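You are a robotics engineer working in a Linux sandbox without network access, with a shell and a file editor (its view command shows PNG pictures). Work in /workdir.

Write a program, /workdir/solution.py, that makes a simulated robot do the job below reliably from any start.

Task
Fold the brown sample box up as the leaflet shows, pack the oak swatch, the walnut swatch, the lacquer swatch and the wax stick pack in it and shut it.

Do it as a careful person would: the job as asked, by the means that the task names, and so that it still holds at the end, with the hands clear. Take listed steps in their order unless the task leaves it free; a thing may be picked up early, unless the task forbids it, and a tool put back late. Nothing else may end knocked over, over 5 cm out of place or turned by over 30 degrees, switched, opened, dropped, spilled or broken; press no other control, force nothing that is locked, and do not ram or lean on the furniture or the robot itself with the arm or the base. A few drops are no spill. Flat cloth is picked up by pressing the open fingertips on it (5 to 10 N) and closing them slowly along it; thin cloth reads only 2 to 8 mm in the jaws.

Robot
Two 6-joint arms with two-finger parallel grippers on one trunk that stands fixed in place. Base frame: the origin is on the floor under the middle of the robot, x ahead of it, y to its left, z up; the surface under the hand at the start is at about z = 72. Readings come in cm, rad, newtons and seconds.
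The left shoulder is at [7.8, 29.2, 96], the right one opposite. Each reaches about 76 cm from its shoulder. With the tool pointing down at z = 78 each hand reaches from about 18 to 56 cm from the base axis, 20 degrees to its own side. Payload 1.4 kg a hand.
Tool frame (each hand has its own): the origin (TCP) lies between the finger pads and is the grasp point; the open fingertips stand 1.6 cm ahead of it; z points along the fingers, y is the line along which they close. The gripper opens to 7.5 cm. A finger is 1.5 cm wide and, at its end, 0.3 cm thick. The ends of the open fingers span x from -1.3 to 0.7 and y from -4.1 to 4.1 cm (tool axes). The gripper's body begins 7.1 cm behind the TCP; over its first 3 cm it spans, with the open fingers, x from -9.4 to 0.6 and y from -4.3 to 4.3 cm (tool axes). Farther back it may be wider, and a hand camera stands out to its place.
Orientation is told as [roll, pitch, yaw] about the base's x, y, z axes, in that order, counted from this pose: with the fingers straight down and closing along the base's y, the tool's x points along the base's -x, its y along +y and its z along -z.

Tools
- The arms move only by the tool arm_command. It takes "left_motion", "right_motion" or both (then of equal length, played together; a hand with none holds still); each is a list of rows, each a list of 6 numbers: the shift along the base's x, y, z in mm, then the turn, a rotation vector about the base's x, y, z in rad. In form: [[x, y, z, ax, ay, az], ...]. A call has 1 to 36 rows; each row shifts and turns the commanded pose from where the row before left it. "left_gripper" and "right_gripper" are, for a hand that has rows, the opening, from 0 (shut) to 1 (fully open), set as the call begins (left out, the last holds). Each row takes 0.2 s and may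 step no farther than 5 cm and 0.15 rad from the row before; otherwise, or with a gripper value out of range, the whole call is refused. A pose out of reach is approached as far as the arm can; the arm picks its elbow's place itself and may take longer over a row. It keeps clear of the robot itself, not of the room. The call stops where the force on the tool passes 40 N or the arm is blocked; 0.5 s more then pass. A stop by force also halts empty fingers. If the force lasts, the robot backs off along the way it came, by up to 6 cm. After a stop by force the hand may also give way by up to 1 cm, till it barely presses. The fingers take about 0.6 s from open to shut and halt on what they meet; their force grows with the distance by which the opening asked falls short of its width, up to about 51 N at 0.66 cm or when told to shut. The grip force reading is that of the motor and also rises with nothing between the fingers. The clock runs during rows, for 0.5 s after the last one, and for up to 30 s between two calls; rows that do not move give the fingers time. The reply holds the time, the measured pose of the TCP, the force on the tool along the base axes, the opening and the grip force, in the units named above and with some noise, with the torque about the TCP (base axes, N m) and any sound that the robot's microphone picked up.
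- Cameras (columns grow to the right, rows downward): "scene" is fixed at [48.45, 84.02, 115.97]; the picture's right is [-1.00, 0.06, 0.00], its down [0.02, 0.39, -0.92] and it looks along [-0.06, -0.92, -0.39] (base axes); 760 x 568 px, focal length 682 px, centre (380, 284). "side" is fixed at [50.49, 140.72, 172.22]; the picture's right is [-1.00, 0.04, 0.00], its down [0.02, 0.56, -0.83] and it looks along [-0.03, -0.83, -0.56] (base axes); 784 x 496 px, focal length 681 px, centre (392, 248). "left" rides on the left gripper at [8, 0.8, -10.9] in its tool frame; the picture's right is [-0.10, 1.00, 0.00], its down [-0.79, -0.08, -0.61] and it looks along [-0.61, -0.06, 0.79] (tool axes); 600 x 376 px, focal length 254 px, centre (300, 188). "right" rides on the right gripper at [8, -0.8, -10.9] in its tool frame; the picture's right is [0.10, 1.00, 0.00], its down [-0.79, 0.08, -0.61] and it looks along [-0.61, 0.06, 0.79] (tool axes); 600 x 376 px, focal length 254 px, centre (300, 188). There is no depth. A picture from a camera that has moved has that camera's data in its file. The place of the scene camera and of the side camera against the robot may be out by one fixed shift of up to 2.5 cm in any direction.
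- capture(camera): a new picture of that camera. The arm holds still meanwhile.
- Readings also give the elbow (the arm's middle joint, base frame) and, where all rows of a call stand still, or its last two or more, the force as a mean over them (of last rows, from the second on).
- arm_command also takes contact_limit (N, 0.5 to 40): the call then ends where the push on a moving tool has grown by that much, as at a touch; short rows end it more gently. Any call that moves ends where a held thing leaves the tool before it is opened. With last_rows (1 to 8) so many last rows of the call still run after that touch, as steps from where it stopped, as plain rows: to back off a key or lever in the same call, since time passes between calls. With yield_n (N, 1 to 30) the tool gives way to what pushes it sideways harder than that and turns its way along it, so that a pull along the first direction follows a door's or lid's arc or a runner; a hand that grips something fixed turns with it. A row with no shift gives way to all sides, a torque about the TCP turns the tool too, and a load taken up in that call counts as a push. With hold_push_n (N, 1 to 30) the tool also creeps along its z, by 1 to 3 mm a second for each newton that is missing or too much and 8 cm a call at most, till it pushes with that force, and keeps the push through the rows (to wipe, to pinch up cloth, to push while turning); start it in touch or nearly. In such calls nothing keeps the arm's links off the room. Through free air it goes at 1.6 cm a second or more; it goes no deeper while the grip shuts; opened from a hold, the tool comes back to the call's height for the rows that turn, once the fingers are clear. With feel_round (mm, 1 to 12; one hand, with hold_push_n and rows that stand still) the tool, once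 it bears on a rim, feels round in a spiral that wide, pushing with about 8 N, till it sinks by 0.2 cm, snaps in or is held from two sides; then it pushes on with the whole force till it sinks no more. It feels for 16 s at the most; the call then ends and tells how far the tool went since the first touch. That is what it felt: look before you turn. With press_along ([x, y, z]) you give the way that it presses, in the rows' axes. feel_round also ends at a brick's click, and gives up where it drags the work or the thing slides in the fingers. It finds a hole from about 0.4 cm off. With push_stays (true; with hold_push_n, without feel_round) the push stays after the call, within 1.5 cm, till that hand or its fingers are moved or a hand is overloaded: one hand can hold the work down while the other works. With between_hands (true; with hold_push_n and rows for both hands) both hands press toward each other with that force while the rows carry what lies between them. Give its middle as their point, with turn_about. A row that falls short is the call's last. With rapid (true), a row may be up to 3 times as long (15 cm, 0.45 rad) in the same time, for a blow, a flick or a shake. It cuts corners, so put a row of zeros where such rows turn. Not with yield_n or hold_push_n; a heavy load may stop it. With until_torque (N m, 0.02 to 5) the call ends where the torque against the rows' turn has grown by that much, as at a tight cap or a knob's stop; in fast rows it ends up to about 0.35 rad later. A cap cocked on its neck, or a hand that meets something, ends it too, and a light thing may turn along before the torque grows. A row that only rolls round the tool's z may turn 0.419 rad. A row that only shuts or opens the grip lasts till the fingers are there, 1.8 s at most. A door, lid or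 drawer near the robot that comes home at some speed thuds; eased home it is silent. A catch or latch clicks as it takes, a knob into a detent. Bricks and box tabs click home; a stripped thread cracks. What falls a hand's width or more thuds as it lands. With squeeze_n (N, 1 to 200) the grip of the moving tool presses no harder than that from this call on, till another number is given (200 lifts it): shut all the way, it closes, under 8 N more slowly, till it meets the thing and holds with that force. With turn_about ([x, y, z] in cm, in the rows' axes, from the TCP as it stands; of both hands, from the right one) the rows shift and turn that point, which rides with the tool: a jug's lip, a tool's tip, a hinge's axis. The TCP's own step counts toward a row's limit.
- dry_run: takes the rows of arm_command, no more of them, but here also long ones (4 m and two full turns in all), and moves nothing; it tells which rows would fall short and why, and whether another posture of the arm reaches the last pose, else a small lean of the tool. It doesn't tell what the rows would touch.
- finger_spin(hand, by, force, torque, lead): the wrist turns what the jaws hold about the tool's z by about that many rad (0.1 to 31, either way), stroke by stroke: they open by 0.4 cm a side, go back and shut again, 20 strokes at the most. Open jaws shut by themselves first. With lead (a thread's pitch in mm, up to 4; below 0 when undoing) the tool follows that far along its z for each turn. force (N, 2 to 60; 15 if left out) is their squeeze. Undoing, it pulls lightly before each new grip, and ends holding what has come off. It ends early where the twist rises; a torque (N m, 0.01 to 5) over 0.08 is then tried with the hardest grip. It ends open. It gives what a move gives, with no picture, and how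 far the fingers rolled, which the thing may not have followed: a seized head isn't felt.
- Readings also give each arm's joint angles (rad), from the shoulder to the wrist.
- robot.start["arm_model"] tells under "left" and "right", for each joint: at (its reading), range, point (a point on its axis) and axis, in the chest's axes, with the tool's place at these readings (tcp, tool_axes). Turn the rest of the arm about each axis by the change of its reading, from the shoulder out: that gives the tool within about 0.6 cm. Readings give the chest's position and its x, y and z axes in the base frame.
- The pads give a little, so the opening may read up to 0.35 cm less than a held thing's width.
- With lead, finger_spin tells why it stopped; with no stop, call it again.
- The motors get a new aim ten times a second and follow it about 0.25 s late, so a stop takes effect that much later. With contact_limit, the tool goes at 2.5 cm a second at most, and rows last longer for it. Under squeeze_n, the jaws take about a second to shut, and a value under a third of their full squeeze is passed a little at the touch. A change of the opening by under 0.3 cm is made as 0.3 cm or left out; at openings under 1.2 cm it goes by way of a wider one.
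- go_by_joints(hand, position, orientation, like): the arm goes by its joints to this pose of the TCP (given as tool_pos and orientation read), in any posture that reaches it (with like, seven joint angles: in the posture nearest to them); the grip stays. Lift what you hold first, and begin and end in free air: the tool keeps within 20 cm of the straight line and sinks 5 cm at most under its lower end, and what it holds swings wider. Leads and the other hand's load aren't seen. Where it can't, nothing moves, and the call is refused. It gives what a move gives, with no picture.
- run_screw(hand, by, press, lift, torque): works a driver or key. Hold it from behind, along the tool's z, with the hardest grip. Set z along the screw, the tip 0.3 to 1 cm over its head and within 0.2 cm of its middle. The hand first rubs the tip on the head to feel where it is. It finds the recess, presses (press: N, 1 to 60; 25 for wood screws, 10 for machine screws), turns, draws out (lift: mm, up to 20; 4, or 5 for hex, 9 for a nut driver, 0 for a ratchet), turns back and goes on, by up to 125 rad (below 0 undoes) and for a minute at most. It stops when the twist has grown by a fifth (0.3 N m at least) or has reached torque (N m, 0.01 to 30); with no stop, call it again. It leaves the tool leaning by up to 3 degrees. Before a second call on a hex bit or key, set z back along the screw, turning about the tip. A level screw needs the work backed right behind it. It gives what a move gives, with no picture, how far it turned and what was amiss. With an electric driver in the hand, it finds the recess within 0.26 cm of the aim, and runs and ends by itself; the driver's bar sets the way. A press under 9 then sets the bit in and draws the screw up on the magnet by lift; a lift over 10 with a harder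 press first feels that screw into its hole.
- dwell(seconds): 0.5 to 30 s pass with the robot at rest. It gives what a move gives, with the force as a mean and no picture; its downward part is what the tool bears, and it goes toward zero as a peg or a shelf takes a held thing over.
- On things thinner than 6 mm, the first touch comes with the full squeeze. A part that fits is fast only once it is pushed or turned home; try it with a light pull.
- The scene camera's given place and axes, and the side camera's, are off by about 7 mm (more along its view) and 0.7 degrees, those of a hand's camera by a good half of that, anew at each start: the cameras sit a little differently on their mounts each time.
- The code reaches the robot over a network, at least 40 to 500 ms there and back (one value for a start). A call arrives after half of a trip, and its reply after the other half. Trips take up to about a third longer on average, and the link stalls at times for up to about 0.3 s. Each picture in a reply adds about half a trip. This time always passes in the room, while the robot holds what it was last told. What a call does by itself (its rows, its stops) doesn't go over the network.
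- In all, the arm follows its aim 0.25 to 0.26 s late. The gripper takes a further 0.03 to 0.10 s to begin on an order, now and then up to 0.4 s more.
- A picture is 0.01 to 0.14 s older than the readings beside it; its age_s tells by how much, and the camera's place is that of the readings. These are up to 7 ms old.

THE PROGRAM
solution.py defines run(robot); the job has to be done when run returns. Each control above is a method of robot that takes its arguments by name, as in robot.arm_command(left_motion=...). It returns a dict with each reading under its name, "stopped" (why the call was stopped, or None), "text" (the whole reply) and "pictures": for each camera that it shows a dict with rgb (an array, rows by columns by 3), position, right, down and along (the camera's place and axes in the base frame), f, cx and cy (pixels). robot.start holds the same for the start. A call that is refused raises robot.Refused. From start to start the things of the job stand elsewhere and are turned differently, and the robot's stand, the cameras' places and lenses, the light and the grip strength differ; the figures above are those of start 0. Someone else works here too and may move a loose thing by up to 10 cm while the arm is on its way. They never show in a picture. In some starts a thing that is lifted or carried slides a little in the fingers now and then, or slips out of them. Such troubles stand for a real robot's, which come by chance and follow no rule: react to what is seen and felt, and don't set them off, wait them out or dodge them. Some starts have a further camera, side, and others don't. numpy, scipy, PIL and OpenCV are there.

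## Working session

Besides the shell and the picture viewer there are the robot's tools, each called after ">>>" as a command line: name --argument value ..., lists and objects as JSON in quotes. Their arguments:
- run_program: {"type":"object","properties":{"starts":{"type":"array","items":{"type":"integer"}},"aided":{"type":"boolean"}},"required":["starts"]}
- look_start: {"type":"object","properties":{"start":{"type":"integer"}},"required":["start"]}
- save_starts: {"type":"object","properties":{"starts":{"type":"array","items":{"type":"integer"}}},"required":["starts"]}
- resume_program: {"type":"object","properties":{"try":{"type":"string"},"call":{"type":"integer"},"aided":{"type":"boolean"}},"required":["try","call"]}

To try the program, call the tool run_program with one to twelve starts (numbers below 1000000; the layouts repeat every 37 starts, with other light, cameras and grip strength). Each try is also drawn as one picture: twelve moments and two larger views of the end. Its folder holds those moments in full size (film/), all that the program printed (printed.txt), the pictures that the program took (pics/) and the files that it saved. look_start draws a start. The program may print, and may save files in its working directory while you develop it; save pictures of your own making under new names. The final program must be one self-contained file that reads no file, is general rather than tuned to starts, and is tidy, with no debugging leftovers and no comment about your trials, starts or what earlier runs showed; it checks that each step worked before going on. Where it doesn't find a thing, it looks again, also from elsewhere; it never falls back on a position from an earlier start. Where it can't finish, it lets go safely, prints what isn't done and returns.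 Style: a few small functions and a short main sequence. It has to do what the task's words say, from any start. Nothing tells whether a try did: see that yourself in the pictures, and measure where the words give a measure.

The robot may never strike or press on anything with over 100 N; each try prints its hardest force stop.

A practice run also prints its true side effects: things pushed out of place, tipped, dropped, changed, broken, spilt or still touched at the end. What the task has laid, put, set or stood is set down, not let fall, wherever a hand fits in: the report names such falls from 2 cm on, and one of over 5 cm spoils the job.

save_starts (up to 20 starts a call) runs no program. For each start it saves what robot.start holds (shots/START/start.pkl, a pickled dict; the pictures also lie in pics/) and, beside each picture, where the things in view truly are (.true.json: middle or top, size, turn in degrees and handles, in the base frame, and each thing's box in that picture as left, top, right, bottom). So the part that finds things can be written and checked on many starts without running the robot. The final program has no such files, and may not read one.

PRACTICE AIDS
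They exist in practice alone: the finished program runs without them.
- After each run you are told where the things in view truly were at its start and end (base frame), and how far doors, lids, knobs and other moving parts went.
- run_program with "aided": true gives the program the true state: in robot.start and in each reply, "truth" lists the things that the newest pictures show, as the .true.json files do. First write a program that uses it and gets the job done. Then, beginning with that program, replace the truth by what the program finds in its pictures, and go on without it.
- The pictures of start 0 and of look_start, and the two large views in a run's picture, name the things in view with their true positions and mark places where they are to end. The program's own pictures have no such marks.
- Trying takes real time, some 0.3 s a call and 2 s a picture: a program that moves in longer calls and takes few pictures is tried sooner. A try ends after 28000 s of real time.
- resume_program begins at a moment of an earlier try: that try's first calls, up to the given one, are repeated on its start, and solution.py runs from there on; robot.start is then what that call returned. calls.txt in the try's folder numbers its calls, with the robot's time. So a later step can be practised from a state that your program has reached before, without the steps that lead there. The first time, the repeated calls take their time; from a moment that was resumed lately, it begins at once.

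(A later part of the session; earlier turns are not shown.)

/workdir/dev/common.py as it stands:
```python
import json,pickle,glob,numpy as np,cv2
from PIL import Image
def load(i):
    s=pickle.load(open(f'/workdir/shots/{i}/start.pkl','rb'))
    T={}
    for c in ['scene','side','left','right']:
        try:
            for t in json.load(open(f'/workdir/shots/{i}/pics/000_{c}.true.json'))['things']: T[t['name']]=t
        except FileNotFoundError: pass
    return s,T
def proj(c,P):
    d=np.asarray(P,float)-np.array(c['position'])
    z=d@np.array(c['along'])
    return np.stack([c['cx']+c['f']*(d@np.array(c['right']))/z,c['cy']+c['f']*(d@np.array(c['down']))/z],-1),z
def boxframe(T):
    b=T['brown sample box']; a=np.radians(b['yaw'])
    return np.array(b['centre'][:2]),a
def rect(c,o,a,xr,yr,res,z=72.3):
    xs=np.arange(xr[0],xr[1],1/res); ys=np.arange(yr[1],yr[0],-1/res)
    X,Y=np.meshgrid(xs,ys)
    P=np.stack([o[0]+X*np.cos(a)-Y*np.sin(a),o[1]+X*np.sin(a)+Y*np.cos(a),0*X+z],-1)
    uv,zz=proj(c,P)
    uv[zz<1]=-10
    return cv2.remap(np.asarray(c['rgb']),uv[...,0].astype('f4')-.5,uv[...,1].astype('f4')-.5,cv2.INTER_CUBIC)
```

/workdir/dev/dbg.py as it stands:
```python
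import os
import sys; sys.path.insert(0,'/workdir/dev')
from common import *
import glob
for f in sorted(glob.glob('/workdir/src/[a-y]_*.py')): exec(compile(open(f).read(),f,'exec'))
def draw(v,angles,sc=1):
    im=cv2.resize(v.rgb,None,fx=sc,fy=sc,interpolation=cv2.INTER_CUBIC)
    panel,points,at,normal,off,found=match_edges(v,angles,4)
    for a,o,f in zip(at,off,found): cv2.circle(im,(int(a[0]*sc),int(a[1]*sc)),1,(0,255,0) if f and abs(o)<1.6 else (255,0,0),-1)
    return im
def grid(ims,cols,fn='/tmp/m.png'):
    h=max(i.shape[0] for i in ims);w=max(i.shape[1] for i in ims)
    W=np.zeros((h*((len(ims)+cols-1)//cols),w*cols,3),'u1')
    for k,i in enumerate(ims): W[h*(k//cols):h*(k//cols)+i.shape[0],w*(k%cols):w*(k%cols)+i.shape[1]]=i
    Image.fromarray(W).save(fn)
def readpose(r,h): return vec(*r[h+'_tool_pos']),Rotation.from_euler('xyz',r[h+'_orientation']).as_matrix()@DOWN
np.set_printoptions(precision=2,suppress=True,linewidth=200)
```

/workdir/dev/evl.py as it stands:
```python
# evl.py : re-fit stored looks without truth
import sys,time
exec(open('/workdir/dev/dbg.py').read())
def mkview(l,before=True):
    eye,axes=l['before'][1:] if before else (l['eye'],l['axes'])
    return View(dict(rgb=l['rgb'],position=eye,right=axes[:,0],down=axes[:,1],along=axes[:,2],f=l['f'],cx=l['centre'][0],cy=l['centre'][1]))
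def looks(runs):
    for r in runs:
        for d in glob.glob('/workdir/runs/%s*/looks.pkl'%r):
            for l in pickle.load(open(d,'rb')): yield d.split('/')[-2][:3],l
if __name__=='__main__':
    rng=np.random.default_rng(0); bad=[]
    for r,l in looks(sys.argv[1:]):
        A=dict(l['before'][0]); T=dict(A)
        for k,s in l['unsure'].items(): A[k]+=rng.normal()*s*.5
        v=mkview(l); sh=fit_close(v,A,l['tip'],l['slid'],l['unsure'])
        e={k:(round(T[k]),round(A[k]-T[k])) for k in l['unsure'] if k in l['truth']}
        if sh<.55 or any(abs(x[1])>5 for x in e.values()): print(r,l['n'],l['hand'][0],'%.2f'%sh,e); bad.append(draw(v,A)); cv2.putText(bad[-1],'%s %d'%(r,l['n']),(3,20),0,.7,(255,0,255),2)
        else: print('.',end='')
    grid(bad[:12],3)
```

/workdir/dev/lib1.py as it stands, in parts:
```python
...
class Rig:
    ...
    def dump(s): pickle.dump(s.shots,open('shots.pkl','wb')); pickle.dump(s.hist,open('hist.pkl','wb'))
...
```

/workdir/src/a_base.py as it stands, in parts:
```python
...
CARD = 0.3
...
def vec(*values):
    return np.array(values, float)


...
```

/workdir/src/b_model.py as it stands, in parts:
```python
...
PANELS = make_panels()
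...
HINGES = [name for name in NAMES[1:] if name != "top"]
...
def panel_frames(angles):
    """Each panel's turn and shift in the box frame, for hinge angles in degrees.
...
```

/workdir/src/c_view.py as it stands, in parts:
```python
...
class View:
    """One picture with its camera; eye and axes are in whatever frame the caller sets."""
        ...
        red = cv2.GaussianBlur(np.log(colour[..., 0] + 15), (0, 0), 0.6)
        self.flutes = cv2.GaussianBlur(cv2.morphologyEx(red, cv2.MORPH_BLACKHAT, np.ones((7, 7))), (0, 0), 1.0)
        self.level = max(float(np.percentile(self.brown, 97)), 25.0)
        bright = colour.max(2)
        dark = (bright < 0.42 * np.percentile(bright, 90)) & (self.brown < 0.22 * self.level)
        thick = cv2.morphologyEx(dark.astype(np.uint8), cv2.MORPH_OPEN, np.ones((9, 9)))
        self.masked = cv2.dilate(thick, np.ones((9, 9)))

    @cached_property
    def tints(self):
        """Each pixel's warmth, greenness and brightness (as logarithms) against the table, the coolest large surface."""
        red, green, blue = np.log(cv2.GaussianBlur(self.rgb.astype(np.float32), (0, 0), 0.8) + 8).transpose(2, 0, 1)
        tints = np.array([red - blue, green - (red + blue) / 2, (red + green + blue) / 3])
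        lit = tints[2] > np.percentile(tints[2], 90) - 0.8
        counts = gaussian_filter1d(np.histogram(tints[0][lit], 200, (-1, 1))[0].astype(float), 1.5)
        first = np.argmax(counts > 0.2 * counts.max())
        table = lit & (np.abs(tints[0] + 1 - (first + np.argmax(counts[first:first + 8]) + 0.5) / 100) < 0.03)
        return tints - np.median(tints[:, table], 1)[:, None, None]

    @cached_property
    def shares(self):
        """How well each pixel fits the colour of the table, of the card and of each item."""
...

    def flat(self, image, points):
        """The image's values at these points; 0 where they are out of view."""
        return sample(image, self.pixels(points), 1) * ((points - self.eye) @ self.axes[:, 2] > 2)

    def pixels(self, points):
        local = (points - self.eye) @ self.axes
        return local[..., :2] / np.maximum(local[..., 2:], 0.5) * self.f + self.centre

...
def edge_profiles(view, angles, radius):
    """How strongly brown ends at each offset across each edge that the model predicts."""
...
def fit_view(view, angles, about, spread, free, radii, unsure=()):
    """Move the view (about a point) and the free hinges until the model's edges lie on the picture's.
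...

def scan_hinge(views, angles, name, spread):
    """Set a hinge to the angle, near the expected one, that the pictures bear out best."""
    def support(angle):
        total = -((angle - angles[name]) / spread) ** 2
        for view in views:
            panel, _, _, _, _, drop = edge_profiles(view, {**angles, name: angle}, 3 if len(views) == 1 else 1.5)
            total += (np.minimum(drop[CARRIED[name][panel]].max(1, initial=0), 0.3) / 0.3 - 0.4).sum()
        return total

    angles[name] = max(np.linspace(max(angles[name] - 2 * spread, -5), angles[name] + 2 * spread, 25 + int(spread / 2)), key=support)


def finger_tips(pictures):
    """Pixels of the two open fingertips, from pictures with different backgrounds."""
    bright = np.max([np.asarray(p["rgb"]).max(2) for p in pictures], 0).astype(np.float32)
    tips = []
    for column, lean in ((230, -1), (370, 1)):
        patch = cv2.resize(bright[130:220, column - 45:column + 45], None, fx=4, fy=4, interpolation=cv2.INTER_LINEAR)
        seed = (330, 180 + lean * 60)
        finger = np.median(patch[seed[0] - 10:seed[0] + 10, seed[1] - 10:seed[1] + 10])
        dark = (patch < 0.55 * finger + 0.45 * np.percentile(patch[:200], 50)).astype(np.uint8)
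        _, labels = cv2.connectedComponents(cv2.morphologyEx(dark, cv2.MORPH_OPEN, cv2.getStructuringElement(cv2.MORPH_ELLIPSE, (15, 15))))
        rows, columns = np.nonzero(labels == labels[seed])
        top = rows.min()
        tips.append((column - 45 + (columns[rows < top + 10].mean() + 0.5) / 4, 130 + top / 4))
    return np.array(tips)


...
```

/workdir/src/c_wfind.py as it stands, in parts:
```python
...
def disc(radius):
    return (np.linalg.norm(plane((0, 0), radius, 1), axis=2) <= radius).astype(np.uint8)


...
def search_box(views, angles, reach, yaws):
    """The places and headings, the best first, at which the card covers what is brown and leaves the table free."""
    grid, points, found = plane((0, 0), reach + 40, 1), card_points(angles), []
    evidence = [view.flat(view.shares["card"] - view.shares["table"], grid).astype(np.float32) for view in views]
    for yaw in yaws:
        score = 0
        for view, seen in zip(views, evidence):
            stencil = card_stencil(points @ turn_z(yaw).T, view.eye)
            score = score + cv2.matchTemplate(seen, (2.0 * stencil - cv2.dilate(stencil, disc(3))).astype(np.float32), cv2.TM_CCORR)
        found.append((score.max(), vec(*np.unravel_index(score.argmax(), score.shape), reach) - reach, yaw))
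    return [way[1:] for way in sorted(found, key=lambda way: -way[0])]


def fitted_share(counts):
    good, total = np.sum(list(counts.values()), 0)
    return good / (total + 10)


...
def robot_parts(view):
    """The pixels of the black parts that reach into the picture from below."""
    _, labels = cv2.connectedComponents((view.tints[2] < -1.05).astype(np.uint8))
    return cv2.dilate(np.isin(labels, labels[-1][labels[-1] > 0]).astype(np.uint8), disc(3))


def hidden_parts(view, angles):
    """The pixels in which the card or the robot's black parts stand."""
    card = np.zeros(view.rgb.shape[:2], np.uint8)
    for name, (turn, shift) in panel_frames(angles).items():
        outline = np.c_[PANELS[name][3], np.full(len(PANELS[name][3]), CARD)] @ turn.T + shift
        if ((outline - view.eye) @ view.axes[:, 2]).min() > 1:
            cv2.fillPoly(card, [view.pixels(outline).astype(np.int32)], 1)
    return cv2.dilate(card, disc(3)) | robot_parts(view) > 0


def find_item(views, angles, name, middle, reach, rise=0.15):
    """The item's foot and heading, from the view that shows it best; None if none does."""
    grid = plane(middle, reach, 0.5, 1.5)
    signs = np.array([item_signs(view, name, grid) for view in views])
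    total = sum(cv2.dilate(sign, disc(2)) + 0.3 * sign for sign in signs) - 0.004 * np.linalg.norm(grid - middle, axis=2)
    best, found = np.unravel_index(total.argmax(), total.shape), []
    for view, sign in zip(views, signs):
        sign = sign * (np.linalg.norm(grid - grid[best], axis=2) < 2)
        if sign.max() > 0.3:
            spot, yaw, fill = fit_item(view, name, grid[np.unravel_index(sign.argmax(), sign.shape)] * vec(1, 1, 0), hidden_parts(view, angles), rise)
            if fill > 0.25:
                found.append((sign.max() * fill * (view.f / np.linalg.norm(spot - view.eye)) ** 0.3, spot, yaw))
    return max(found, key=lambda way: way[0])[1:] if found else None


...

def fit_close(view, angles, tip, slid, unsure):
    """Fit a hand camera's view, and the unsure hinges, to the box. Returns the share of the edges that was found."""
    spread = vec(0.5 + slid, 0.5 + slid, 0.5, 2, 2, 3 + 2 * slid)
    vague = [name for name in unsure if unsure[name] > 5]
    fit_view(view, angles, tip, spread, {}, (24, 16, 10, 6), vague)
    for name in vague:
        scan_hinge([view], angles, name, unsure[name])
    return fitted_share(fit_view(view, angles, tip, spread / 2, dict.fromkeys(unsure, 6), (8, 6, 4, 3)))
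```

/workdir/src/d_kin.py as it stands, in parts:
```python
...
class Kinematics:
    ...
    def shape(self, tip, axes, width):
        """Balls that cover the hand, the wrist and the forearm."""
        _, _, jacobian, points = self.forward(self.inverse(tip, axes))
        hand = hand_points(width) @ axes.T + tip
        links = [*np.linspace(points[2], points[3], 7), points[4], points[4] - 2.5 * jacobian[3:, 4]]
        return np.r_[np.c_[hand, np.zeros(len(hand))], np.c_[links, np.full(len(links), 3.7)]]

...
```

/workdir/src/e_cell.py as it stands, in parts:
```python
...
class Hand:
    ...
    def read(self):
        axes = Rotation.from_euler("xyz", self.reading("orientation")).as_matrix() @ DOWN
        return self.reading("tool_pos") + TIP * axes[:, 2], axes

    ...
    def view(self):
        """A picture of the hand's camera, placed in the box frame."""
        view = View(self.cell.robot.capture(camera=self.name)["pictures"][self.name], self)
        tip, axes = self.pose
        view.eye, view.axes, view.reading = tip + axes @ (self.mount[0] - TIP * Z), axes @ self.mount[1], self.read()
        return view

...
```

```bash
cd /workdir; sed -n 170,292p runs/070_start12/log.txt | grep -v '^  trim' | cut -c1-170
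```

```text
  gripped 226 r tip [8.9,2.9,3.0] w 0.21 g 56 F [0,0,0] sideR=82 boxerr [0.2,0.7] -1.3
  steered 228 r tip [9.0,2.9,2.8] w 0.21 g 56 F [2,-3,11] sideR=73 boxerr [-0.7,1.6] -6.2
look 231 r 0.62 off [-0.0,-0.3,-0.8] [-0.8,5.7,-0.1] boxerr [-1.1,-0.1] -0.5
--- steer sideR right 11 3 0 1 to (36, -9) -172 room 10.98
look 233 r 0.62 off [-0.2,-0.6,-0.8] [1.1,5.0,0.6] boxerr [-0.7,0.3] 0.7 sideR 83/73
  around 236 r tip [9.0,2.8,3.1] w 3.02 g 0 F [1,1,0] sideR=73 boxerr [-0.7,0.3] 0.7
  gripped 237 r tip [8.7,2.7,3.2] w 0.21 g 56 F [0,0,1] sideR=77 boxerr [-0.8,0.7] -1.3
  steered 239 r tip [8.6,3.1,3.1] w 0.21 g 56 F [1,-2,7] sideR=68 boxerr [-1.4,0.6] 1.7
look 242 r 0.65 off [-0.2,-0.5,-0.8] [-1.1,5.7,0.4] boxerr [-1.4,-0.0] -0.4
--- roll bearR 150.0 right 0.0 90 1 [-5.0,-10.0,0.3] 12 0 0
look 245 l 0.41 off [0.1,0.3,-0.3] [0.3,-0.4,-0.1] boxerr [-1.4,-0.0] -0.4
!!! FAILED 245 fold_ear bearR the box is not where it should be
located 256 5 [38.06,-9.63] -173.38 boxerr [0.3,-0.1] 0.4 sideR=83 sideL=90
items wal [65.1,11.8] lac [56.4,17.7] wax [66.0,25.5]
--- roll bearR 150.0 right 0.0 90 1 [-5.0,-10.0,0.3] 12 0 0
look 259 l 0.7 off [0.3,0.2,-0.3] [0.0,-0.4,0.1] boxerr [0.0,0.1] 0.6
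  holding 260 l tip [-4.7,-10.5,-0.1] w 0.0 g 43 F [0,1,21]  boxerr [0.0,0.1] 0.6
look 262 r 0.7 off [-0.2,-0.1,-0.0] [1.7,1.8,-0.4] boxerr [-0.4,-0.2] -1.0 bearR -11/-9
  around 266 r tip [9.4,10.5,2.8] w 2.96 g 0 F [-1,-1,1] bearR=-9 boxerr [-0.4,-0.2] -1.0
  gripped 267 r tip [9.4,10.5,2.7] w 0.21 g 56 F [-1,1,3] bearR=-12 boxerr [-0.4,-0.2] -1.0
TXT 269 right hand out of reach, approached as far as the arm can: row 14 (row 14: the arm would meet the other arm; short by 0.2 cm and 0.052 rad)
TXT 271 right hand out of reach, approached as far as the arm can: row 1 (row 1: the arm would meet the other arm; short by 1.7 cm and 0.017 rad)
look 272 r 0.61 off [-0.2,-0.1,-0.4] [2.0,3.2,-0.5] boxerr [-0.0,0.6] -0.2 bearR 0/118
  hazards right 1
--- roll bearR 150.0 right 0.0 90 1 [-5.0,-10.0,0.3] 12 0 45
look 276 l 0.66 off [0.1,0.4,-0.2] [0.2,-0.1,0.2] boxerr [0.1,0.4] -0.1
  holding 277 l tip [-4.8,-10.5,-0.1] w 0.0 g 43 F [1,0,21]  boxerr [0.1,0.4] -0.1
look 279 r 0.74 off [-0.2,-0.0,-0.1] [2.4,1.5,-0.5] boxerr [0.0,0.1] -0.2 bearR -8/71
  around 283 r tip [9.0,10.5,2.6] w 3.02 g 0 F [-1,0,0] bearR=71 boxerr [0.0,0.1] -0.2
  gripped 284 r tip [9.1,10.6,2.6] w 0.0 g 42 F [0,0,0] bearR=71 boxerr [0.0,0.1] -0.2
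look 287 r 0.73 off [-0.2,-0.0,-0.1] [2.3,1.3,-0.5] boxerr [0.0,-0.1] -0.1 bearR 1/71
--- roll bearR 150.0 right 0.0 90 1 [-5.0,-10.0,0.3] 12 0 45
look 291 l 0.67 off [0.3,0.1,-0.1] [0.1,-0.0,0.3] boxerr [-0.1,0.0] 0.1
  holding 292 l tip [-4.8,-10.5,0.0] w 0.0 g 43 F [-1,0,19]  boxerr [-0.1,0.0] 0.1
look 294 r 0.7 off [-0.2,-0.0,-0.0] [2.4,1.3,-0.6] boxerr [-0.1,-0.0] -0.2 bearR -2/71
  around 298 r tip [8.8,10.7,2.7] w 2.99 g 0 F [0,0,1] bearR=71 boxerr [-0.1,-0.0] -0.2
  gripped 299 r tip [9.0,10.6,2.6] w 0.0 g 43 F [0,-1,0] bearR=71 boxerr [-0.1,-0.0] -0.2
look 302 r 0.8 off [-0.2,-0.0,-0.1] [2.4,1.3,-0.6] boxerr [-0.0,-0.1] -0.0 bearR 70/71
--- roll bearR 150.0 right 0.0 90 1 [-5.0,-10.0,0.3] 12 0 45
look 306 l 0.67 off [0.3,0.0,-0.1] [-0.0,-0.1,0.3] boxerr [0.0,-0.0] 0.0
  holding 307 l tip [-4.7,-10.4,0.0] w 0.0 g 43 F [0,1,20]  boxerr [0.0,-0.0] 0.0
look 309 r 0.81 off [-0.3,-0.1,-0.1] [2.5,1.8,-0.7] boxerr [0.0,0.1] -0.2 bearR 70/71
  around 313 r tip [5.6,8.3,3.0] w 2.99 g 0 F [-1,-1,1] bearR=71 boxerr [0.0,0.1] -0.2
  gripped 314 r tip [5.6,8.4,3.0] w 0.21 g 56 F [-1,1,2] bearR=71 boxerr [0.0,0.1] -0.2
  rolled 315 r tip [6.6,3.9,2.7] w 0.21 g 56 F [-1,-2,2] sideR=93 bearR=149 boxerr [0.0,0.1] -0.2
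  held 316 r tip [6.6,3.9,2.7] w 0.21 g 56 F [-1,-2,2] sideR=93 bearR=149 boxerr [0.0,0.1] -0.2
look 320 r 0.68 off [-0.4,-0.1,-0.2] [2.4,1.8,-0.8] boxerr [0.1,0.2] -0.3 bearR 87/88
--- roll bearL 150.0 right 0.0 75 -1 [0.0,-10.0,0.3] 26 0 85
look 324 l 0.72 off [0.3,0.2,-0.1] [0.2,-0.5,0.5] boxerr [0.0,0.0] -0.1
  holding 325 l tip [0.2,-10.8,-0.2] w 0.0 g 43 F [2,-2,19]  boxerr [0.0,0.0] -0.1
look 327 r 0.52 off [-0.4,-0.1,-0.2] [2.4,1.8,-0.8] boxerr [0.0,0.0] -0.1 bearL 0/-24
look 330 r 0.64 off [-0.3,-0.2,-0.2] [2.8,2.9,-0.8] boxerr [-0.3,0.3] 0.0 bearL -5/-24
--- roll bearL 150.0 right 0.0 75 -1 [0.0,-10.0,0.3] 38 0 85
look 334 l 0.79 off [0.1,0.2,-0.0] [0.2,-0.5,0.4] boxerr [-0.0,0.2] -0.1
  holding 335 l tip [0.6,-10.7,-0.1] w 0.0 g 43 F [2,-2,15]  boxerr [-0.0,0.2] -0.1
look 337 r 0.6 off [-0.2,-0.3,-0.3] [2.5,3.2,-0.9] boxerr [-0.2,0.4] -0.2 bearL -8/-24
  around 340 r tip [-9.1,10.6,2.4] w 2.99 g 0 F [1,0,-1] bearL=-22 boxerr [-0.2,0.4] -0.2
  gripped 341 r tip [-9.3,10.6,2.5] w 0.21 g 56 F [0,1,1] bearL=-8 boxerr [-0.2,0.4] -0.2
  rolled 343 r tip [-6.8,4.7,2.5] w 0.21 g 56 F [1,1,3] sideL=92 bearL=148 boxerr [0.1,0.4] -1.2
  held 344 r tip [-6.8,4.7,2.5] w 0.21 g 56 F [2,2,3] sideL=92 bearL=148 boxerr [0.1,0.4] -1.2
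look 348 r 0.78 off [-0.1,-0.2,-0.4] [2.0,3.3,0.2] boxerr [0.1,0.4] -0.1 bearL 86/87
--- roll fearL 143.75 left 0.0 75 -1 [0.0,10.0,0.3] 38 0 -85
look 353 r 0.88 off [-0.0,-0.0,-0.3] [1.8,1.8,0.4] boxerr [0.0,0.2] 0.1
  holding 354 r tip [0.9,10.0,-0.3] w 0.0 g 41 F [2,2,19]  boxerr [0.0,0.2] 0.1
look 356 l 0.72 off [0.2,0.3,-0.3] [0.1,0.3,0.4] boxerr [-0.1,0.0] 0.1 fearL 0/-24
  around 358 l tip [-9.5,-11.5,3.8] w 2.99 g 0 F [1,-2,4] fearL=-24 boxerr [-0.1,0.0] 0.1
  gripped 359 l tip [-9.2,-11.3,2.8] w 0.0 g 42 F [0,0,0] fearL=-20 boxerr [-0.1,0.0] 0.1
look 362 l 0.62 off [0.1,0.2,-0.3] [0.2,-0.1,0.4] boxerr [0.3,0.1] -0.1 fearL 0/-23
--- roll fearL 143.75 left 0.0 75 -1 [0.0,10.0,0.3] 30 35 -85
look 366 r 0.66 off [-0.0,0.0,0.1] [2.3,1.6,0.8] boxerr [0.3,-0.1] 0.3
  holding 367 r tip [0.5,10.3,-0.3] w 0.0 g 41 F [0,0,20]  boxerr [0.3,-0.1] 0.3
look 369 l 0.65 off [0.2,0.2,-0.3] [0.1,0.0,0.4] boxerr [0.1,-0.0] 0.2 fearL -3/-23
  around 372 l tip [-8.6,-11.2,2.6] w 2.99 g 0 F [2,-1,1] fearL=-23 boxerr [0.1,-0.0] 0.2
  gripped 373 l tip [-8.7,-11.1,2.5] w 0.0 g 43 F [1,-1,0] fearL=-23 boxerr [0.1,-0.0] 0.2
look 376 l 0.57 off [0.2,0.2,-0.5] [-0.1,0.1,0.4] boxerr [0.2,0.1] -0.2 fearL -3/-23
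--- roll fearL 143.61 left 0.0 75 -1 [5.0,10.0,0.3] 26 0 -85
look 380 r 0.81 off [-0.1,-0.0,-0.5] [1.3,0.6,1.0] boxerr [0.2,0.0] -0.0
  holding 381 r tip [6.2,10.4,-0.6] w 0.0 g 41 F [1,2,21]  boxerr [0.4,0.1] -0.0
look 383 l 0.71 off [0.3,0.2,-0.3] [0.1,-0.1,0.4] boxerr [0.1,0.0] 0.0 fearL -4/-23
  around 387 l tip [-8.8,-11.1,2.7] w 2.99 g 0 F [2,-1,1] fearL=-23 boxerr [0.1,0.0] 0.0
  gripped 388 l tip [-9.0,-10.9,2.6] w 0.0 g 42 F [0,0,1] fearL=-23 boxerr [0.1,0.0] 0.0
look 391 l 0.67 off [0.2,0.2,-0.5] [0.0,-0.0,0.4] boxerr [0.4,0.1] -0.2 fearL -5/-23
--- roll fearL 143.53 left 0.0 75 -1 [5.0,10.0,0.3] 26 0 -85
look 395 r 0.83 off [-0.0,-0.0,-0.5] [1.4,0.5,1.1] boxerr [0.4,0.1] -0.1
  holding 396 r tip [6.2,10.4,-0.6] w 0.0 g 41 F [0,0,18]  boxerr [0.4,0.1] -0.1
look 398 l 0.71 off [0.2,0.2,-0.3] [0.1,-0.2,0.4] boxerr [0.2,-0.0] -0.0 fearL -5/-23
  around 403 l tip [-9.4,-11.1,3.8] w 2.99 g 0 F [2,-2,4] fearL=-23 boxerr [0.2,-0.0] -0.0 tilt 1
  gripped 404 l tip [-9.2,-11.2,2.7] w 0.0 g 43 F [0,0,0] fearL=-23 boxerr [0.2,-0.0] -0.0
look 407 l 0.7 off [0.2,0.2,-0.5] [0.0,-0.1,0.4] boxerr [0.4,0.1] -0.3 fearL 3/-24
--- steer sideR right 11 3 0 1 to (40, -11) -213 room 8.09
look 411 r 0.59 off [0.0,-0.2,-1.4] [2.0,3.8,0.5] boxerr [0.3,0.6] -1.4 sideR 88/86
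  around 415 r tip [8.7,2.9,3.3] w 2.99 g 0 F [0,0,1] sideR=86 boxerr [0.3,0.6] -1.4
  gripped 416 r tip [8.7,2.9,3.2] w 0.21 g 56 F [-1,0,1] sideR=87 boxerr [0.2,0.6] -1.4
  steered 418 r tip [8.6,3.0,3.2] w 0.21 g 56 F [0,-1,2] sideR=86 boxerr [-0.6,1.3] -5.0 tilt 1
look 421 r 0.62 off [0.0,-0.2,-1.4] [2.9,2.4,0.7] boxerr [-0.4,0.7] -1.9
--- roll fearR 150.0 left 0.0 90 1 [-5.0,10.0,0.3] 12 0 -45
look 423 r 0.55 off [-0.3,0.3,-0.2] [2.2,-0.1,2.3] boxerr [0.4,0.5] -0.3
  holding 424 r tip [-4.9,10.5,-0.2] w 0.0 g 43 F [-1,-1,18]  boxerr [0.4,0.5] -0.3
look 426 l 0.59 off [0.4,0.0,-0.5] [2.3,-2.3,0.6] boxerr [0.1,0.3] -0.1 fearR 0/-9
  around 428 l tip [8.8,-11.0,2.6] w 2.99 g 0 F [0,0,1] fearR=-9 boxerr [0.1,0.3] -0.1
  gripped 429 l tip [8.7,-11.0,2.5] w 0.21 g 56 F [0,0,1]  boxerr [0.1,0.3] -0.1
  rolled 431 l tip [6.5,-4.0,2.7] w 0.21 g 55 F [-1,3,1] sideR=89 fearR=149 boxerr [0.1,0.3] -0.1
  held 432 l tip [6.5,-4.0,2.6] w 0.21 g 56 F [-1,2,1] sideR=90 fearR=149 boxerr [0.1,0.3] -0.1
look 436 l 0.77 off [0.3,0.1,-0.4] [0.4,-0.7,0.5] boxerr [0.2,0.2] -0.2 fearR 87/88
--- arrange plan_pinch (37, -13) -210
--- steer sideR right 11 3 0 1 to (37, -13) -210 room 10.03
look 440 r 0.64 off [-0.1,-0.1,-1.1] [3.4,2.7,1.0] boxerr [-0.7,0.8] -2.4 sideR 89/87
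```

```bash
cd /workdir; sed -n 1,146p runs/070_start12/log.txt | grep -v -e '^  trim' -e route -e '^  sight' -e '^  miss' | cut -c1-150 | sed -n 12,100p
```

```text
  gripped 27 l tip [-10.8,-4.7,2.4] w 0.21 g 56 F [1,-2,7] sideL=49 boxerr [0.1,0.3] 1.9
  rolled 28 l tip [-5.9,-4.7,1.9] w 0.39 g 56 F [1,0,6] sideL=146 boxerr [0.5,-0.1] -1.1
  held 29 l tip [-5.8,-4.7,1.5] w 0.21 g 56 F [0,0,6] sideL=152 boxerr [0.4,-0.1] -1.1 tilt 1
look 33 l 0.73 off [0.1,0.1,0.0] [0.4,-0.6,0.4] boxerr [0.0,-0.1] -0.2 sideL 90/91
--- pinch sideR left 2 -1
look 35 l 0.83 off [0.1,0.1,-0.2] [0.1,-0.7,0.5] boxerr [-0.1,-0.1] -0.2 sideR -1/0
  shut 42 l tip [10.5,1.8,-0.2] w 6.55 g 17 F [0,0,28]  boxerr [0.3,-0.1] -0.2
  rolled 43 l tip [10.3,2.0,1.3] w 4.5 g 8 F [4,-1,27] sideR=38 boxerr [0.2,-0.0] -0.2
  held 44 l tip [10.4,2.0,1.2] w 4.34 g 17 F [4,-1,25] sideR=38 boxerr [0.2,-0.1] -0.2
look 47 l 0.79 off [0.1,0.1,-0.4] [0.0,-0.6,0.5] boxerr [0.1,-0.1] 0.4 sideR 21/20
--- roll sideR 121.23 right 5 15 -1
look 50 r 0.73 off [0.0,-0.1,0.1] [2.1,1.7,-0.3] boxerr [0.1,0.0] 1.0 sideR 20/20
STOP 53 stopped in row 5 (right hand): the force on the tool passed its limit at 40 N (the readings are from after the stop); the commanded pose is no
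look 56 r 0.79 off [0.0,-0.1,0.1] [2.7,1.2,-0.2] boxerr [0.2,-0.2] 1.3 sideR 18/20
--- roll sideR 120.36 right 5 15 -1
look 58 r 0.73 off [0.0,-0.2,0.1] [2.1,1.6,-0.3] boxerr [0.2,0.0] 1.2 sideR 20/20
  around 60 r tip [10.9,5.0,1.3] w 3.02 g 0 F [1,1,-1] sideR=20 boxerr [0.2,0.0] 1.2
STOP 61 stopped in row 2 (right hand): the force on the tool passed its limit at 40 N (the readings are from after the stop); the commanded pose is no
look 64 r 0.79 off [0.0,-0.2,0.0] [2.6,1.2,-0.3] boxerr [0.4,-0.3] 1.0 sideR 18/22
--- roll sideR 137.71 left 5 -15 -1
look 67 l 0.82 off [0.1,0.2,-0.3] [-0.1,-0.7,-0.1] boxerr [0.1,-0.2] 0.0 sideR 21/22
  around 70 l tip [11.5,5.4,1.3] w 3.04 g 0 F [2,1,2] sideR=22 boxerr [0.1,-0.2] 0.0
  gripped 71 l tip [10.9,5.6,2.6] w 0.21 g 56 F [0,-2,6] sideR=48 boxerr [0.1,0.1] 1.0
  rolled 72 l tip [6.0,5.6,2.6] w 0.21 g 55 F [0,-2,5] sideR=137 boxerr [-0.1,0.2] 0.0 tilt 1
  held 73 l tip [6.0,5.6,2.6] w 0.21 g 56 F [0,-1,5] sideR=137 boxerr [-0.1,0.2] 0.0 tilt 1
look 77 l 0.83 off [0.1,0.2,-0.3] [0.2,-0.7,-0.1] boxerr [0.1,-0.1] 0.7 sideR 82/82
--- press sideR left 155.93 -2 -1
look 79 l 0.82 off [0.1,0.2,-0.2] [0.4,-0.4,-0.2] boxerr [0.1,0.0] 0.6 sideR 82/82
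  held 90 l tip [4.9,-1.9,0.8] w 3.59 g 2 F [1,0,21] sideR=141 boxerr [0.1,0.1] 0.6
look 95 l 0.83 off [0.1,0.2,-0.2] [0.4,-0.6,-0.1] boxerr [-0.1,0.0] 1.0 sideR 84/84
--- press sideR left 155.93 -2 -1
look 97 l 0.83 off [0.0,0.1,-0.2] [0.5,-0.7,-0.2] boxerr [0.1,0.1] 0.8 sideR 84/84
  held 109 l tip [5.0,-2.0,0.8] w 3.61 g 2 F [0,0,22] sideR=142 boxerr [0.2,0.1] 0.8
look 114 l 0.76 off [0.0,0.2,-0.3] [0.5,-0.4,-0.2] boxerr [-0.1,-0.0] 1.1 sideR 85/85
--- press sideR left 155.93 -2 -1
look 116 l 0.75 off [0.1,0.2,-0.3] [0.3,-0.5,-0.2] boxerr [-0.1,-0.0] 1.1 sideR 85/85
  held 127 l tip [4.7,-1.9,0.8] w 3.59 g 2 F [-1,0,21] sideR=143 boxerr [-0.0,0.1] 1.1
look 132 l 0.73 off [0.0,0.1,-0.3] [0.3,-0.4,-0.2] boxerr [-0.1,0.1] 1.0 sideR 85/85
--- press sideR left 155.93 -2 -1
look 134 l 0.74 off [0.0,0.2,-0.2] [0.3,-0.4,-0.2] boxerr [-0.0,0.1] 0.9 sideR 85/85
  held 146 l tip [4.8,-2.0,0.8] w 3.59 g 2 F [0,0,22] sideR=143 boxerr [0.0,0.0] 0.9
look 151 l 0.73 off [0.0,0.2,-0.2] [0.2,-0.1,-0.2] boxerr [-0.1,0.1] 1.0 sideR 86/85
--- press sideR left 155.93 -2 -1
look 153 l 0.73 off [0.1,0.2,-0.2] [0.1,-0.3,-0.2] boxerr [-0.2,0.1] 1.1 sideR 86/85
  held 165 l tip [4.6,-2.0,0.8] w 3.67 g 2 F [-1,1,22] sideR=143 boxerr [-0.2,0.1] 1.1
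look 170 l 0.73 off [0.1,0.2,-0.3] [0.2,-0.2,-0.2] boxerr [-0.2,0.1] 1.0 sideR 86/85
--- press sideR left 155.93 -2 -1
look 172 l 0.72 off [0.1,0.2,-0.2] [0.1,-0.2,-0.2] boxerr [-0.2,0.1] 1.0 sideR 86/85
  held 184 l tip [4.6,-2.0,0.8] w 3.64 g 2 F [1,1,23] sideR=142 boxerr [-0.1,0.0] 1.0
look 189 l 0.73 off [0.1,0.2,-0.3] [0.1,-0.2,-0.2] boxerr [-0.2,0.1] 1.0 sideR 86/85
!!! FAILED 189 fold_flap sideR (2, -2, 5, -5) 86 92 the sideR does not stay up
```

```bash
cd /workdir; cat dev/looks.py; python3 - <<'E'
import pickle
for s in (0,6,10,12,22,29):
    L=pickle.load(open(f'runs/070_start{s}/looks.pkl','rb')); last={}
    out=[]
    for l in L:
        t=l['truth']
        for e in ('bearR','bearL','fearR','fearL'):
            if e in t and t[e]<-4 and abs(t[e]-last.get(e,0))>4: out.append(f"{l['n']}:{e}={t[e]:.0f}")
            if e in t: last[e]=t[e]
    print(s,*out)
E
```

```text
# looks.py [run dir] n n n : draw the fitted model on these looks -> /tmp/m.png
import sys,subprocess,pickle
exec(open('/workdir/dev/dbg.py').read())
a=sys.argv[1:]
d=a.pop(0) if not a[0].isdigit() else subprocess.getoutput('/workdir/dev/last')
LK=[l for l in pickle.load(open(d+'/looks.pkl','rb')) if str(l['n']) in a]
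ims=[]
for l in LK:
    v=View(dict(rgb=l['rgb'],position=l['eye'],right=l['axes'][:,0],down=l['axes'][:,1],along=l['axes'][:,2],f=l['f'],cx=l['centre'][0],cy=l['centre'][1]))
    im=cv2.resize(np.ascontiguousarray(l['rgb'][...,::-1]),None,fx=1.3,fy=1.3)
    panel,points,at,normal,offset,found=match_edges(v,l['angles'],4)
    for p,o,f in zip(at,offset,found): cv2.circle(im,tuple(int(x*1.3*8) for x in p),10,(0,255,0) if f and abs(o)<1.6 else (0,0,255),-1,cv2.LINE_AA,3)
    cv2.putText(im,'%d %s'%(l['n'],l['hand']),(5,20),0,.6,(255,0,255),2); ims.append(im)
while len(ims)%2 and len(ims)>1: ims.append(ims[0]*0)
cv2.imwrite('/tmp/m.png',np.vstack([np.hstack(ims[i:i+2]) for i in range(0,len(ims),2)]))
0
6 92:bearR=-14 92:fearR=-14 238:bearL=-10 238:fearL=-10
10 61:bearL=-12 61:fearL=-12
12 33:bearL=-25 33:fearL=-24 114:bearR=-5 114:fearR=-5 549:fearL=-25 615:fearL=-43 655:fearL=-70
22 50:bearL=-20 50:fearL=-20
29 62:bearR=-31 62:fearR=-30 107:bearL=-8 107:fearL=-8 385:fearR=-23
```

```bash
cd /workdir; python3 dev/looks.py runs/070_start12 245 272 279 356; cat dev/dbg.py; cat dev/evl2.py
```

```text
import os
import sys; sys.path.insert(0,'/workdir/dev')
from common import *
import glob
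for f in sorted(glob.glob('/workdir/src/[a-y]_*.py')): exec(compile(open(f).read(),f,'exec'))
def draw(v,angles,sc=1):
    im=cv2.resize(v.rgb,None,fx=sc,fy=sc,interpolation=cv2.INTER_CUBIC)
    panel,points,at,normal,off,found=match_edges(v,angles,4)
    for a,o,f in zip(at,off,found): cv2.circle(im,(int(a[0]*sc),int(a[1]*sc)),1,(0,255,0) if f and abs(o)<1.6 else (255,0,0),-1)
    return im
def grid(ims,cols,fn='/tmp/m.png'):
    h=max(i.shape[0] for i in ims);w=max(i.shape[1] for i in ims)
    W=np.zeros((h*((len(ims)+cols-1)//cols),w*cols,3),'u1')
    for k,i in enumerate(ims): W[h*(k//cols):h*(k//cols)+i.shape[0],w*(k%cols):w*(k%cols)+i.shape[1]]=i
    Image.fromarray(W).save(fn)
def readpose(r,h): return vec(*r[h+'_tool_pos']),Rotation.from_euler('xyz',r[h+'_orientation']).as_matrix()@DOWN
np.set_printoptions(precision=2,suppress=True,linewidth=200)
# hinge-angle error statistics over stored looks
import sys,time
sys.argv,ARGS=sys.argv[:1],sys.argv[1:]
__name__='x'
exec(open('/workdir/dev/evl.py').read())
rng=np.random.default_rng(0); bad=[]; errs={}; shs=[]; t=time.time()
for r,l in looks(ARGS or '038 039 041 042 043 045 051 052 053'.split()):
    if not any(k in l['truth'] for k in l['unsure']): continue
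    A=dict(l['before'][0]); T=dict(A)
    for k,s in l['unsure'].items(): A[k]+=rng.choice([-1,1])*s*.6
    v=mkview(l); sh=fit_close(v,A,l['tip'],l['slid'],l['unsure'])
    shs.append(sh); e={k:(round(T[k]),round(A[k]-T[k])) for k in l['unsure'] if k in l['truth']}
    for k,x in e.items(): errs.setdefault((k[:4],l['unsure'][k]>5),[]).append(x[1])
    if any(abs(x[1])>6 for x in e.values()): bad.append(draw(v,A)); cv2.putText(bad[-1],'%s %d %s'%(r,l['n'],e),(3,20),0,.6,(255,0,255),2)
print(*['%s%s %.1f'%(k[0],'!'*k[1],np.sqrt(np.mean(np.square(e)))) for k,e in sorted(errs.items())],'| all %.2f'%np.sqrt(np.mean(np.square(sum(errs.values(),[])))),'share',np.percentile(shs,[3,15,50]))
print(len(bad),time.time()-t); grid(bad[:9],3)
```

View /tmp/m.png

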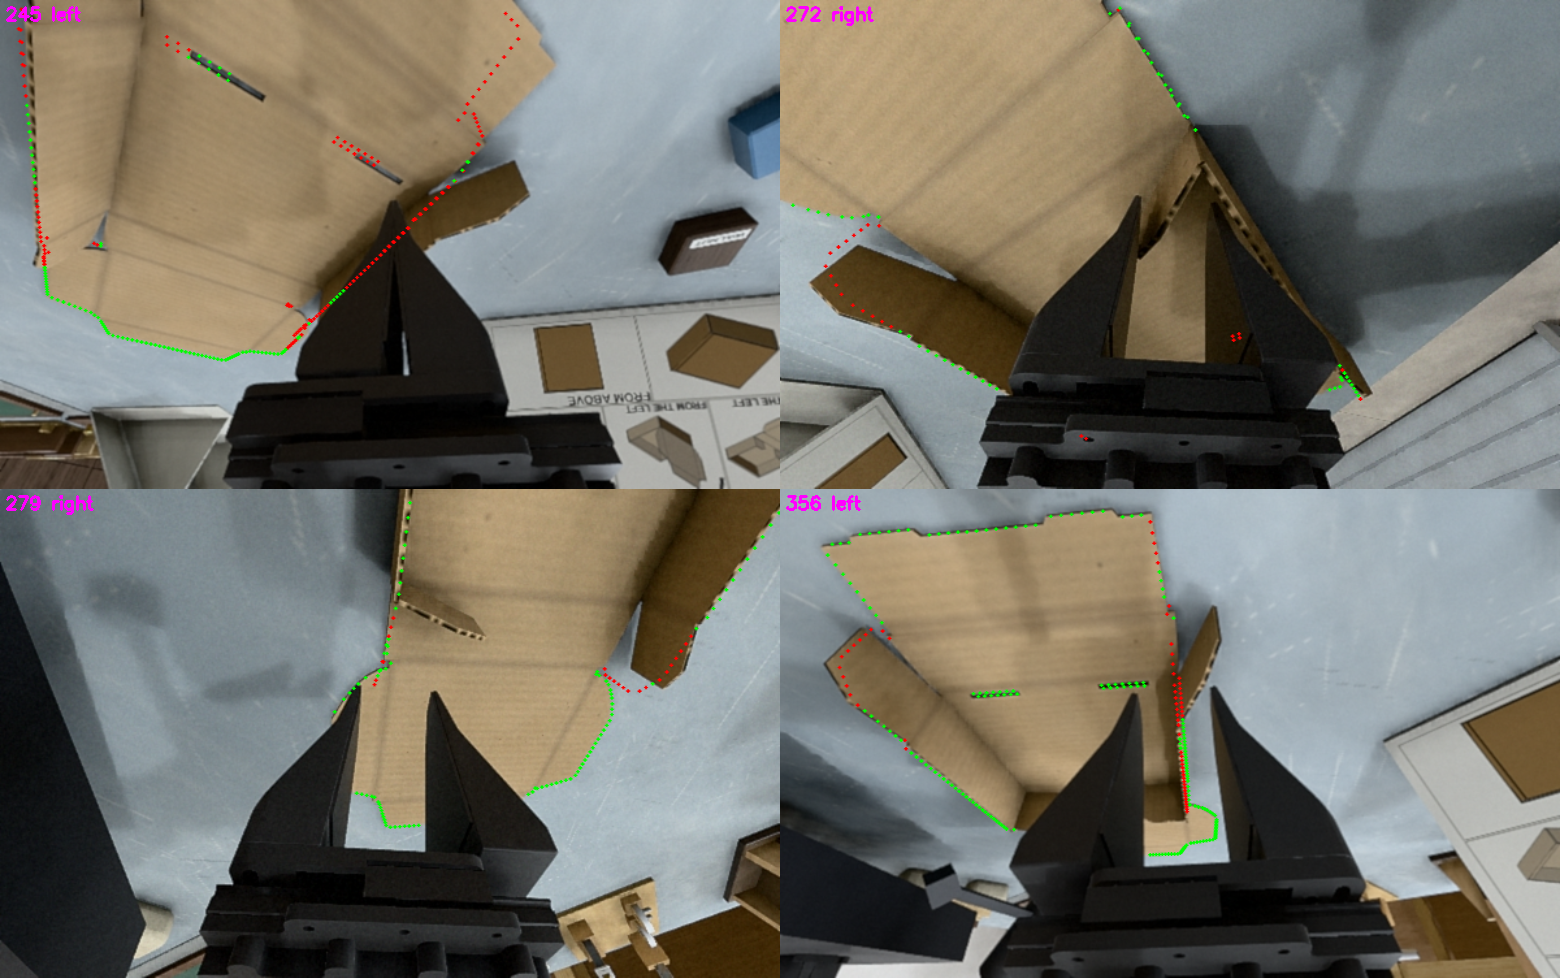

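```bash
cd /workdir; cat dev/evl.py | head -20; ls runs/070_start0/pics | head -8; cp -r src /tmp/src_070
python3 - <<'E'
import re
s=open('src/c_view.py').read()
old=s[s.index('def scan_hinge'):s.index('def finger_tips')]
new='''def card_mask(view, angles):
    """The pixels that the card covers."""
    mask = np.zeros(view.rgb.shape[:2], np.uint8)
    for name, (turn, shift) in panel_frames(angles).items():
        outline = np.c_[PANELS[name][3], np.full(len(PANELS[name][3]), CARD / 2)] @ turn.T + shift
        if ((outline - view.eye) @ view.axes[:, 2]).min() > 1:
            cv2.fillPoly(mask, [np.round(view.pixels(outline) - 0.5).astype(np.int32)], 1)
    return mask


def support(view, angles, radius):
    """How well a picture bears out these hinge angles, by the card's edges and by what it covers."""
    edges = np.minimum(edge_profiles(view, angles, radius)[-1].max(1, initial=0), 0.3) / 0.3 - 0.4
    covered = cv2.sumElems(card_mask(view, angles) * view.card_or_table)[0]
    return edges.sum() + 0.6 * covered * (max(view.eye[2], 15) / view.f) ** 2


def scan_hinge(views, angles, name, spread):
    """Set a hinge to the angle that the pictures bear out best; one far from the expected angle needs good proof."""
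    def score(angle):
        return (sum(support(view, {**angles, name: angle}, 3 if len(views) == 1 else 1.5) for view in views)
                - min(((angle - angles[name]) / spread) ** 2, 6 * len(views) ** 0.5))

    coarse = max([angles[name], *range(-45 if "ear" in name else 0, 186 if name == "inner" else 126, 5)], key=score)
    angles[name] = max(coarse + vec(0, -3, -1.5, 1.5, 3), key=score)


'''
s=s.replace(old,new)
s=s.replace('''    def flat(self, image, points):''','''    @cached_property
    def card_or_table(self):
        return (self.shares["card"] - self.shares["table"]).astype(np.float32)

    def flat(self, image, points):''')
open('src/c_view.py','w').write(s)
s=open('src/c_wfind.py').read()
old=s[s.index('def hidden_parts'):s.index('def find_item')]
s=s.replace(old,'''def hidden_parts(view, angles):
    """The pixels in which the card or the robot's black parts stand."""
    return cv2.dilate(card_mask(view, angles), disc(3)) | robot_parts(view) > 0


''')
s=s.replace('view.flat(view.shares["card"] - view.shares["table"], grid).astype(np.float32)','view.flat(view.card_or_table, grid).astype(np.float32)')
old=s[s.index('def fit_close'):]
s=s.replace(old,'''def astray(counts):
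    """The hinges whose panels are not where the model has them."""
    return [name for name in HINGES if counts[name][0] < 0.6 * counts[name][1] - 2]


def fit_close(view, angles, tip, slid, unsure):
    """Fit a hand camera's view, and the unsure hinges, to the box. Returns the share of the edges that was found."""
    spread = vec(0.5 + slid, 0.5 + slid, 0.5, 2, 2, 3 + 2 * slid)
    vague = [name for name in unsure if unsure[name] > 5]
    counts = fit_view(view, angles, tip, spread, {}, (24, 16, 10, 6, 4), vague)
    expected, free = dict(angles), dict.fromkeys(unsure, 6)
    for name in HINGES:
        if name in vague or name in astray(counts):
            scan_hinge([view], angles, name, unsure.get(name, 3))
            if abs(angles[name] - expected[name]) > 4:
                free[name] = 6
                counts = fit_view(view, angles, tip, spread / 2, {}, (8, 6, 4), [other for other in vague if HINGES.index(other) > HINGES.index(name)])
            elif name not in unsure:
                angles[name] = expected[name]
    return fitted_share(fit_view(view, angles, tip, spread / 2, free, (8, 6, 4, 3)))


''')
open('src/c_wfind.py','w').write(s)
E
cat > dev/evl3.py <<'E'
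# replay the looks of a run with the present fit; angles carried over from the truth of the look before
import sys,time,pickle
ARGS=sys.argv[1:]
exec(open('/workdir/dev/dbg.py').read())
def mkview(l):
    A,eye,axes=l['before']
    return View(dict(rgb=l['rgb'],position=eye,right=axes[:,0],down=axes[:,1],along=axes[:,2],f=l['f'],cx=l['centre'][0],cy=l['centre'][1]))
bad=[];shs=[];t=time.time();errs={};healed=0
for d in sorted(glob.glob('/workdir/runs/'+ARGS[0]+'*')):
    LK=pickle.load(open(d+'/looks.pkl','rb')); known={}
    for l in LK[::int(os.environ.get('EVERY',1))]:
        A=dict(l['before'][0]); T=l['truth']
        for k in known:
            if k not in l['unsure']: A[k]=known[k]
        B=dict(A); v=mkview(l); sh=fit_close(v,A,l['tip'],l['slid'],l['unsure']); shs.append(sh)
        if sh>.55: known={k:A[k] for k in A if 'ear' in k}
        ch={k:(round(B[k]),round(A[k]),round(T.get(k,-99))) for k in A if k in l['unsure'] or abs(A[k]-B[k])>.1}
        for k,x in ch.items():
            if k in T: errs.setdefault(k[:4],[]).append(x[1]-x[2])
        w={k:x for k,x in ch.items() if abs(x[1]-x[2])>7 and (x[2]>-99 or abs(x[1]-x[0])>12)}
        if w or sh<.58:
            print(d[-2:],l['n'],l['hand'][0],'%.2f'%sh,*['%s%s %d>%d/%d'%('*'*(k in l['unsure']),k,*x) for k,x in w.items()]); bad.append(draw(v,A)); cv2.putText(bad[-1],'%s %d'%(d[-2:],l['n']),(3,20),0,.6,(255,0,255),2)
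print(*['%s %.1f'%(k,np.median(np.abs(e))) for k,e in sorted(errs.items())],'share',np.percentile(shs,[3,15,50]),len(shs),len(bad),time.time()-t)
pickle.dump(bad,open('/tmp/bad.pkl','wb'))
E
(python3 dev/evl3.py 070_start12 > /tmp/a.txt & python3 dev/evl3.py 070_start22 > /tmp/b.txt; wait); cat /tmp/a.txt /tmp/b.txt
```

```text
# evl.py : re-fit stored looks without truth
import sys,time
exec(open('/workdir/dev/dbg.py').read())
def mkview(l,before=True):
    eye,axes=l['before'][1:] if before else (l['eye'],l['axes'])
    return View(dict(rgb=l['rgb'],position=eye,right=axes[:,0],down=axes[:,1],along=axes[:,2],f=l['f'],cx=l['centre'][0],cy=l['centre'][1]))
def looks(runs):
    for r in runs:
        for d in glob.glob('/workdir/runs/%s*/looks.pkl'%r):
            for l in pickle.load(open(d,'rb')): yield d.split('/')[-2][:3],l
if __name__=='__main__':
    rng=np.random.default_rng(0); bad=[]
    for r,l in looks(sys.argv[1:]):
        A=dict(l['before'][0]); T=dict(A)
        for k,s in l['unsure'].items(): A[k]+=rng.normal()*s*.5
        v=mkview(l); sh=fit_close(v,A,l['tip'],l['slid'],l['unsure'])
        e={k:(round(T[k]),round(A[k]-T[k])) for k in l['unsure'] if k in l['truth']}
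        if sh<.55 or any(abs(x[1])>5 for x in e.values()): print(r,l['n'],l['hand'][0],'%.2f'%sh,e); bad.append(draw(v,A)); cv2.putText(bad[-1],'%s %d'%(r,l['n']),(3,20),0,.7,(255,0,255),2)
        else: print('.',end='')
    grid(bad[:12],3)
000_left.json
000_left.png
000_right.json
000_right.png
000_scene.json
000_scene.png
000_side.json
000_side.png
12 233 r 0.78 *sideR 86>81/73
12 272 r 0.75 *bearR -11>1/118
12 337 r 0.69 fearL -25>106/-24
12 486 r 0.76 fearL -24>-12/-20
12 615 r 0.55 *inner 175>83/179
12 631 l 0.64 sideR 88>23/90 fearR 87>69/90
12 645 r 0.55 *sideL 90>91/78
12 657 r 0.63 front 92>22/89
12 660 l 0.62 *inner 192>193/179 fearR 69>6/90
12 676 r 0.63 front 97>15/89
12 679 l 0.57 *inner 194>193/179
bear 1.0 fear 1.0 fron 4.0 inne 2.0 side 1.0 share [0.59 0.65 0.78] 97 11 44.89826989173889
22 92 r 0.77 *sideR 77>61/71
22 551 r 0.61 *sideR 92>103/83 sideL 88>37/89
22 616 r 0.54 *sideR 92>105/83 sideL 88>39/89
22 618 r 0.58 *sideR 102>104/83 wingR 0>69/0
22 629 r 0.54
22 643 r 0.56 *sideR 102>99/83
22 652 r 0.55
22 682 r 0.43 *bearR 88>98/88
22 701 r 0.60 bearR -3>43/88
22 723 r 0.45 inner 0>154/1
22 726 r 0.51
22 745 r 0.41
22 748 r 0.48
22 767 r 0.47 inner 0>153/1
22 770 r 0.45
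bear 2.5 fear 1.0 inne 152.5 side 1.0 wing 69.0 share [0.45 0.61 0.83] 83 15 35.85608506202698
```

```bash
cd /workdir; python3 - <<'E'
exec(open('/workdir/dev/dbg.py').read())
import pickle
b=pickle.load(open('/tmp/bad.pkl','rb')); print(len(b))
E
python3 dev/evl3.py 070_start12 >/dev/null; python3 - <<'E'
exec(open('/workdir/dev/dbg.py').read())
import pickle
b=pickle.load(open('/tmp/bad.pkl','rb')); grid([b[i] for i in (0,2,4,5,7,8)],3)
E
```

```text
11
```

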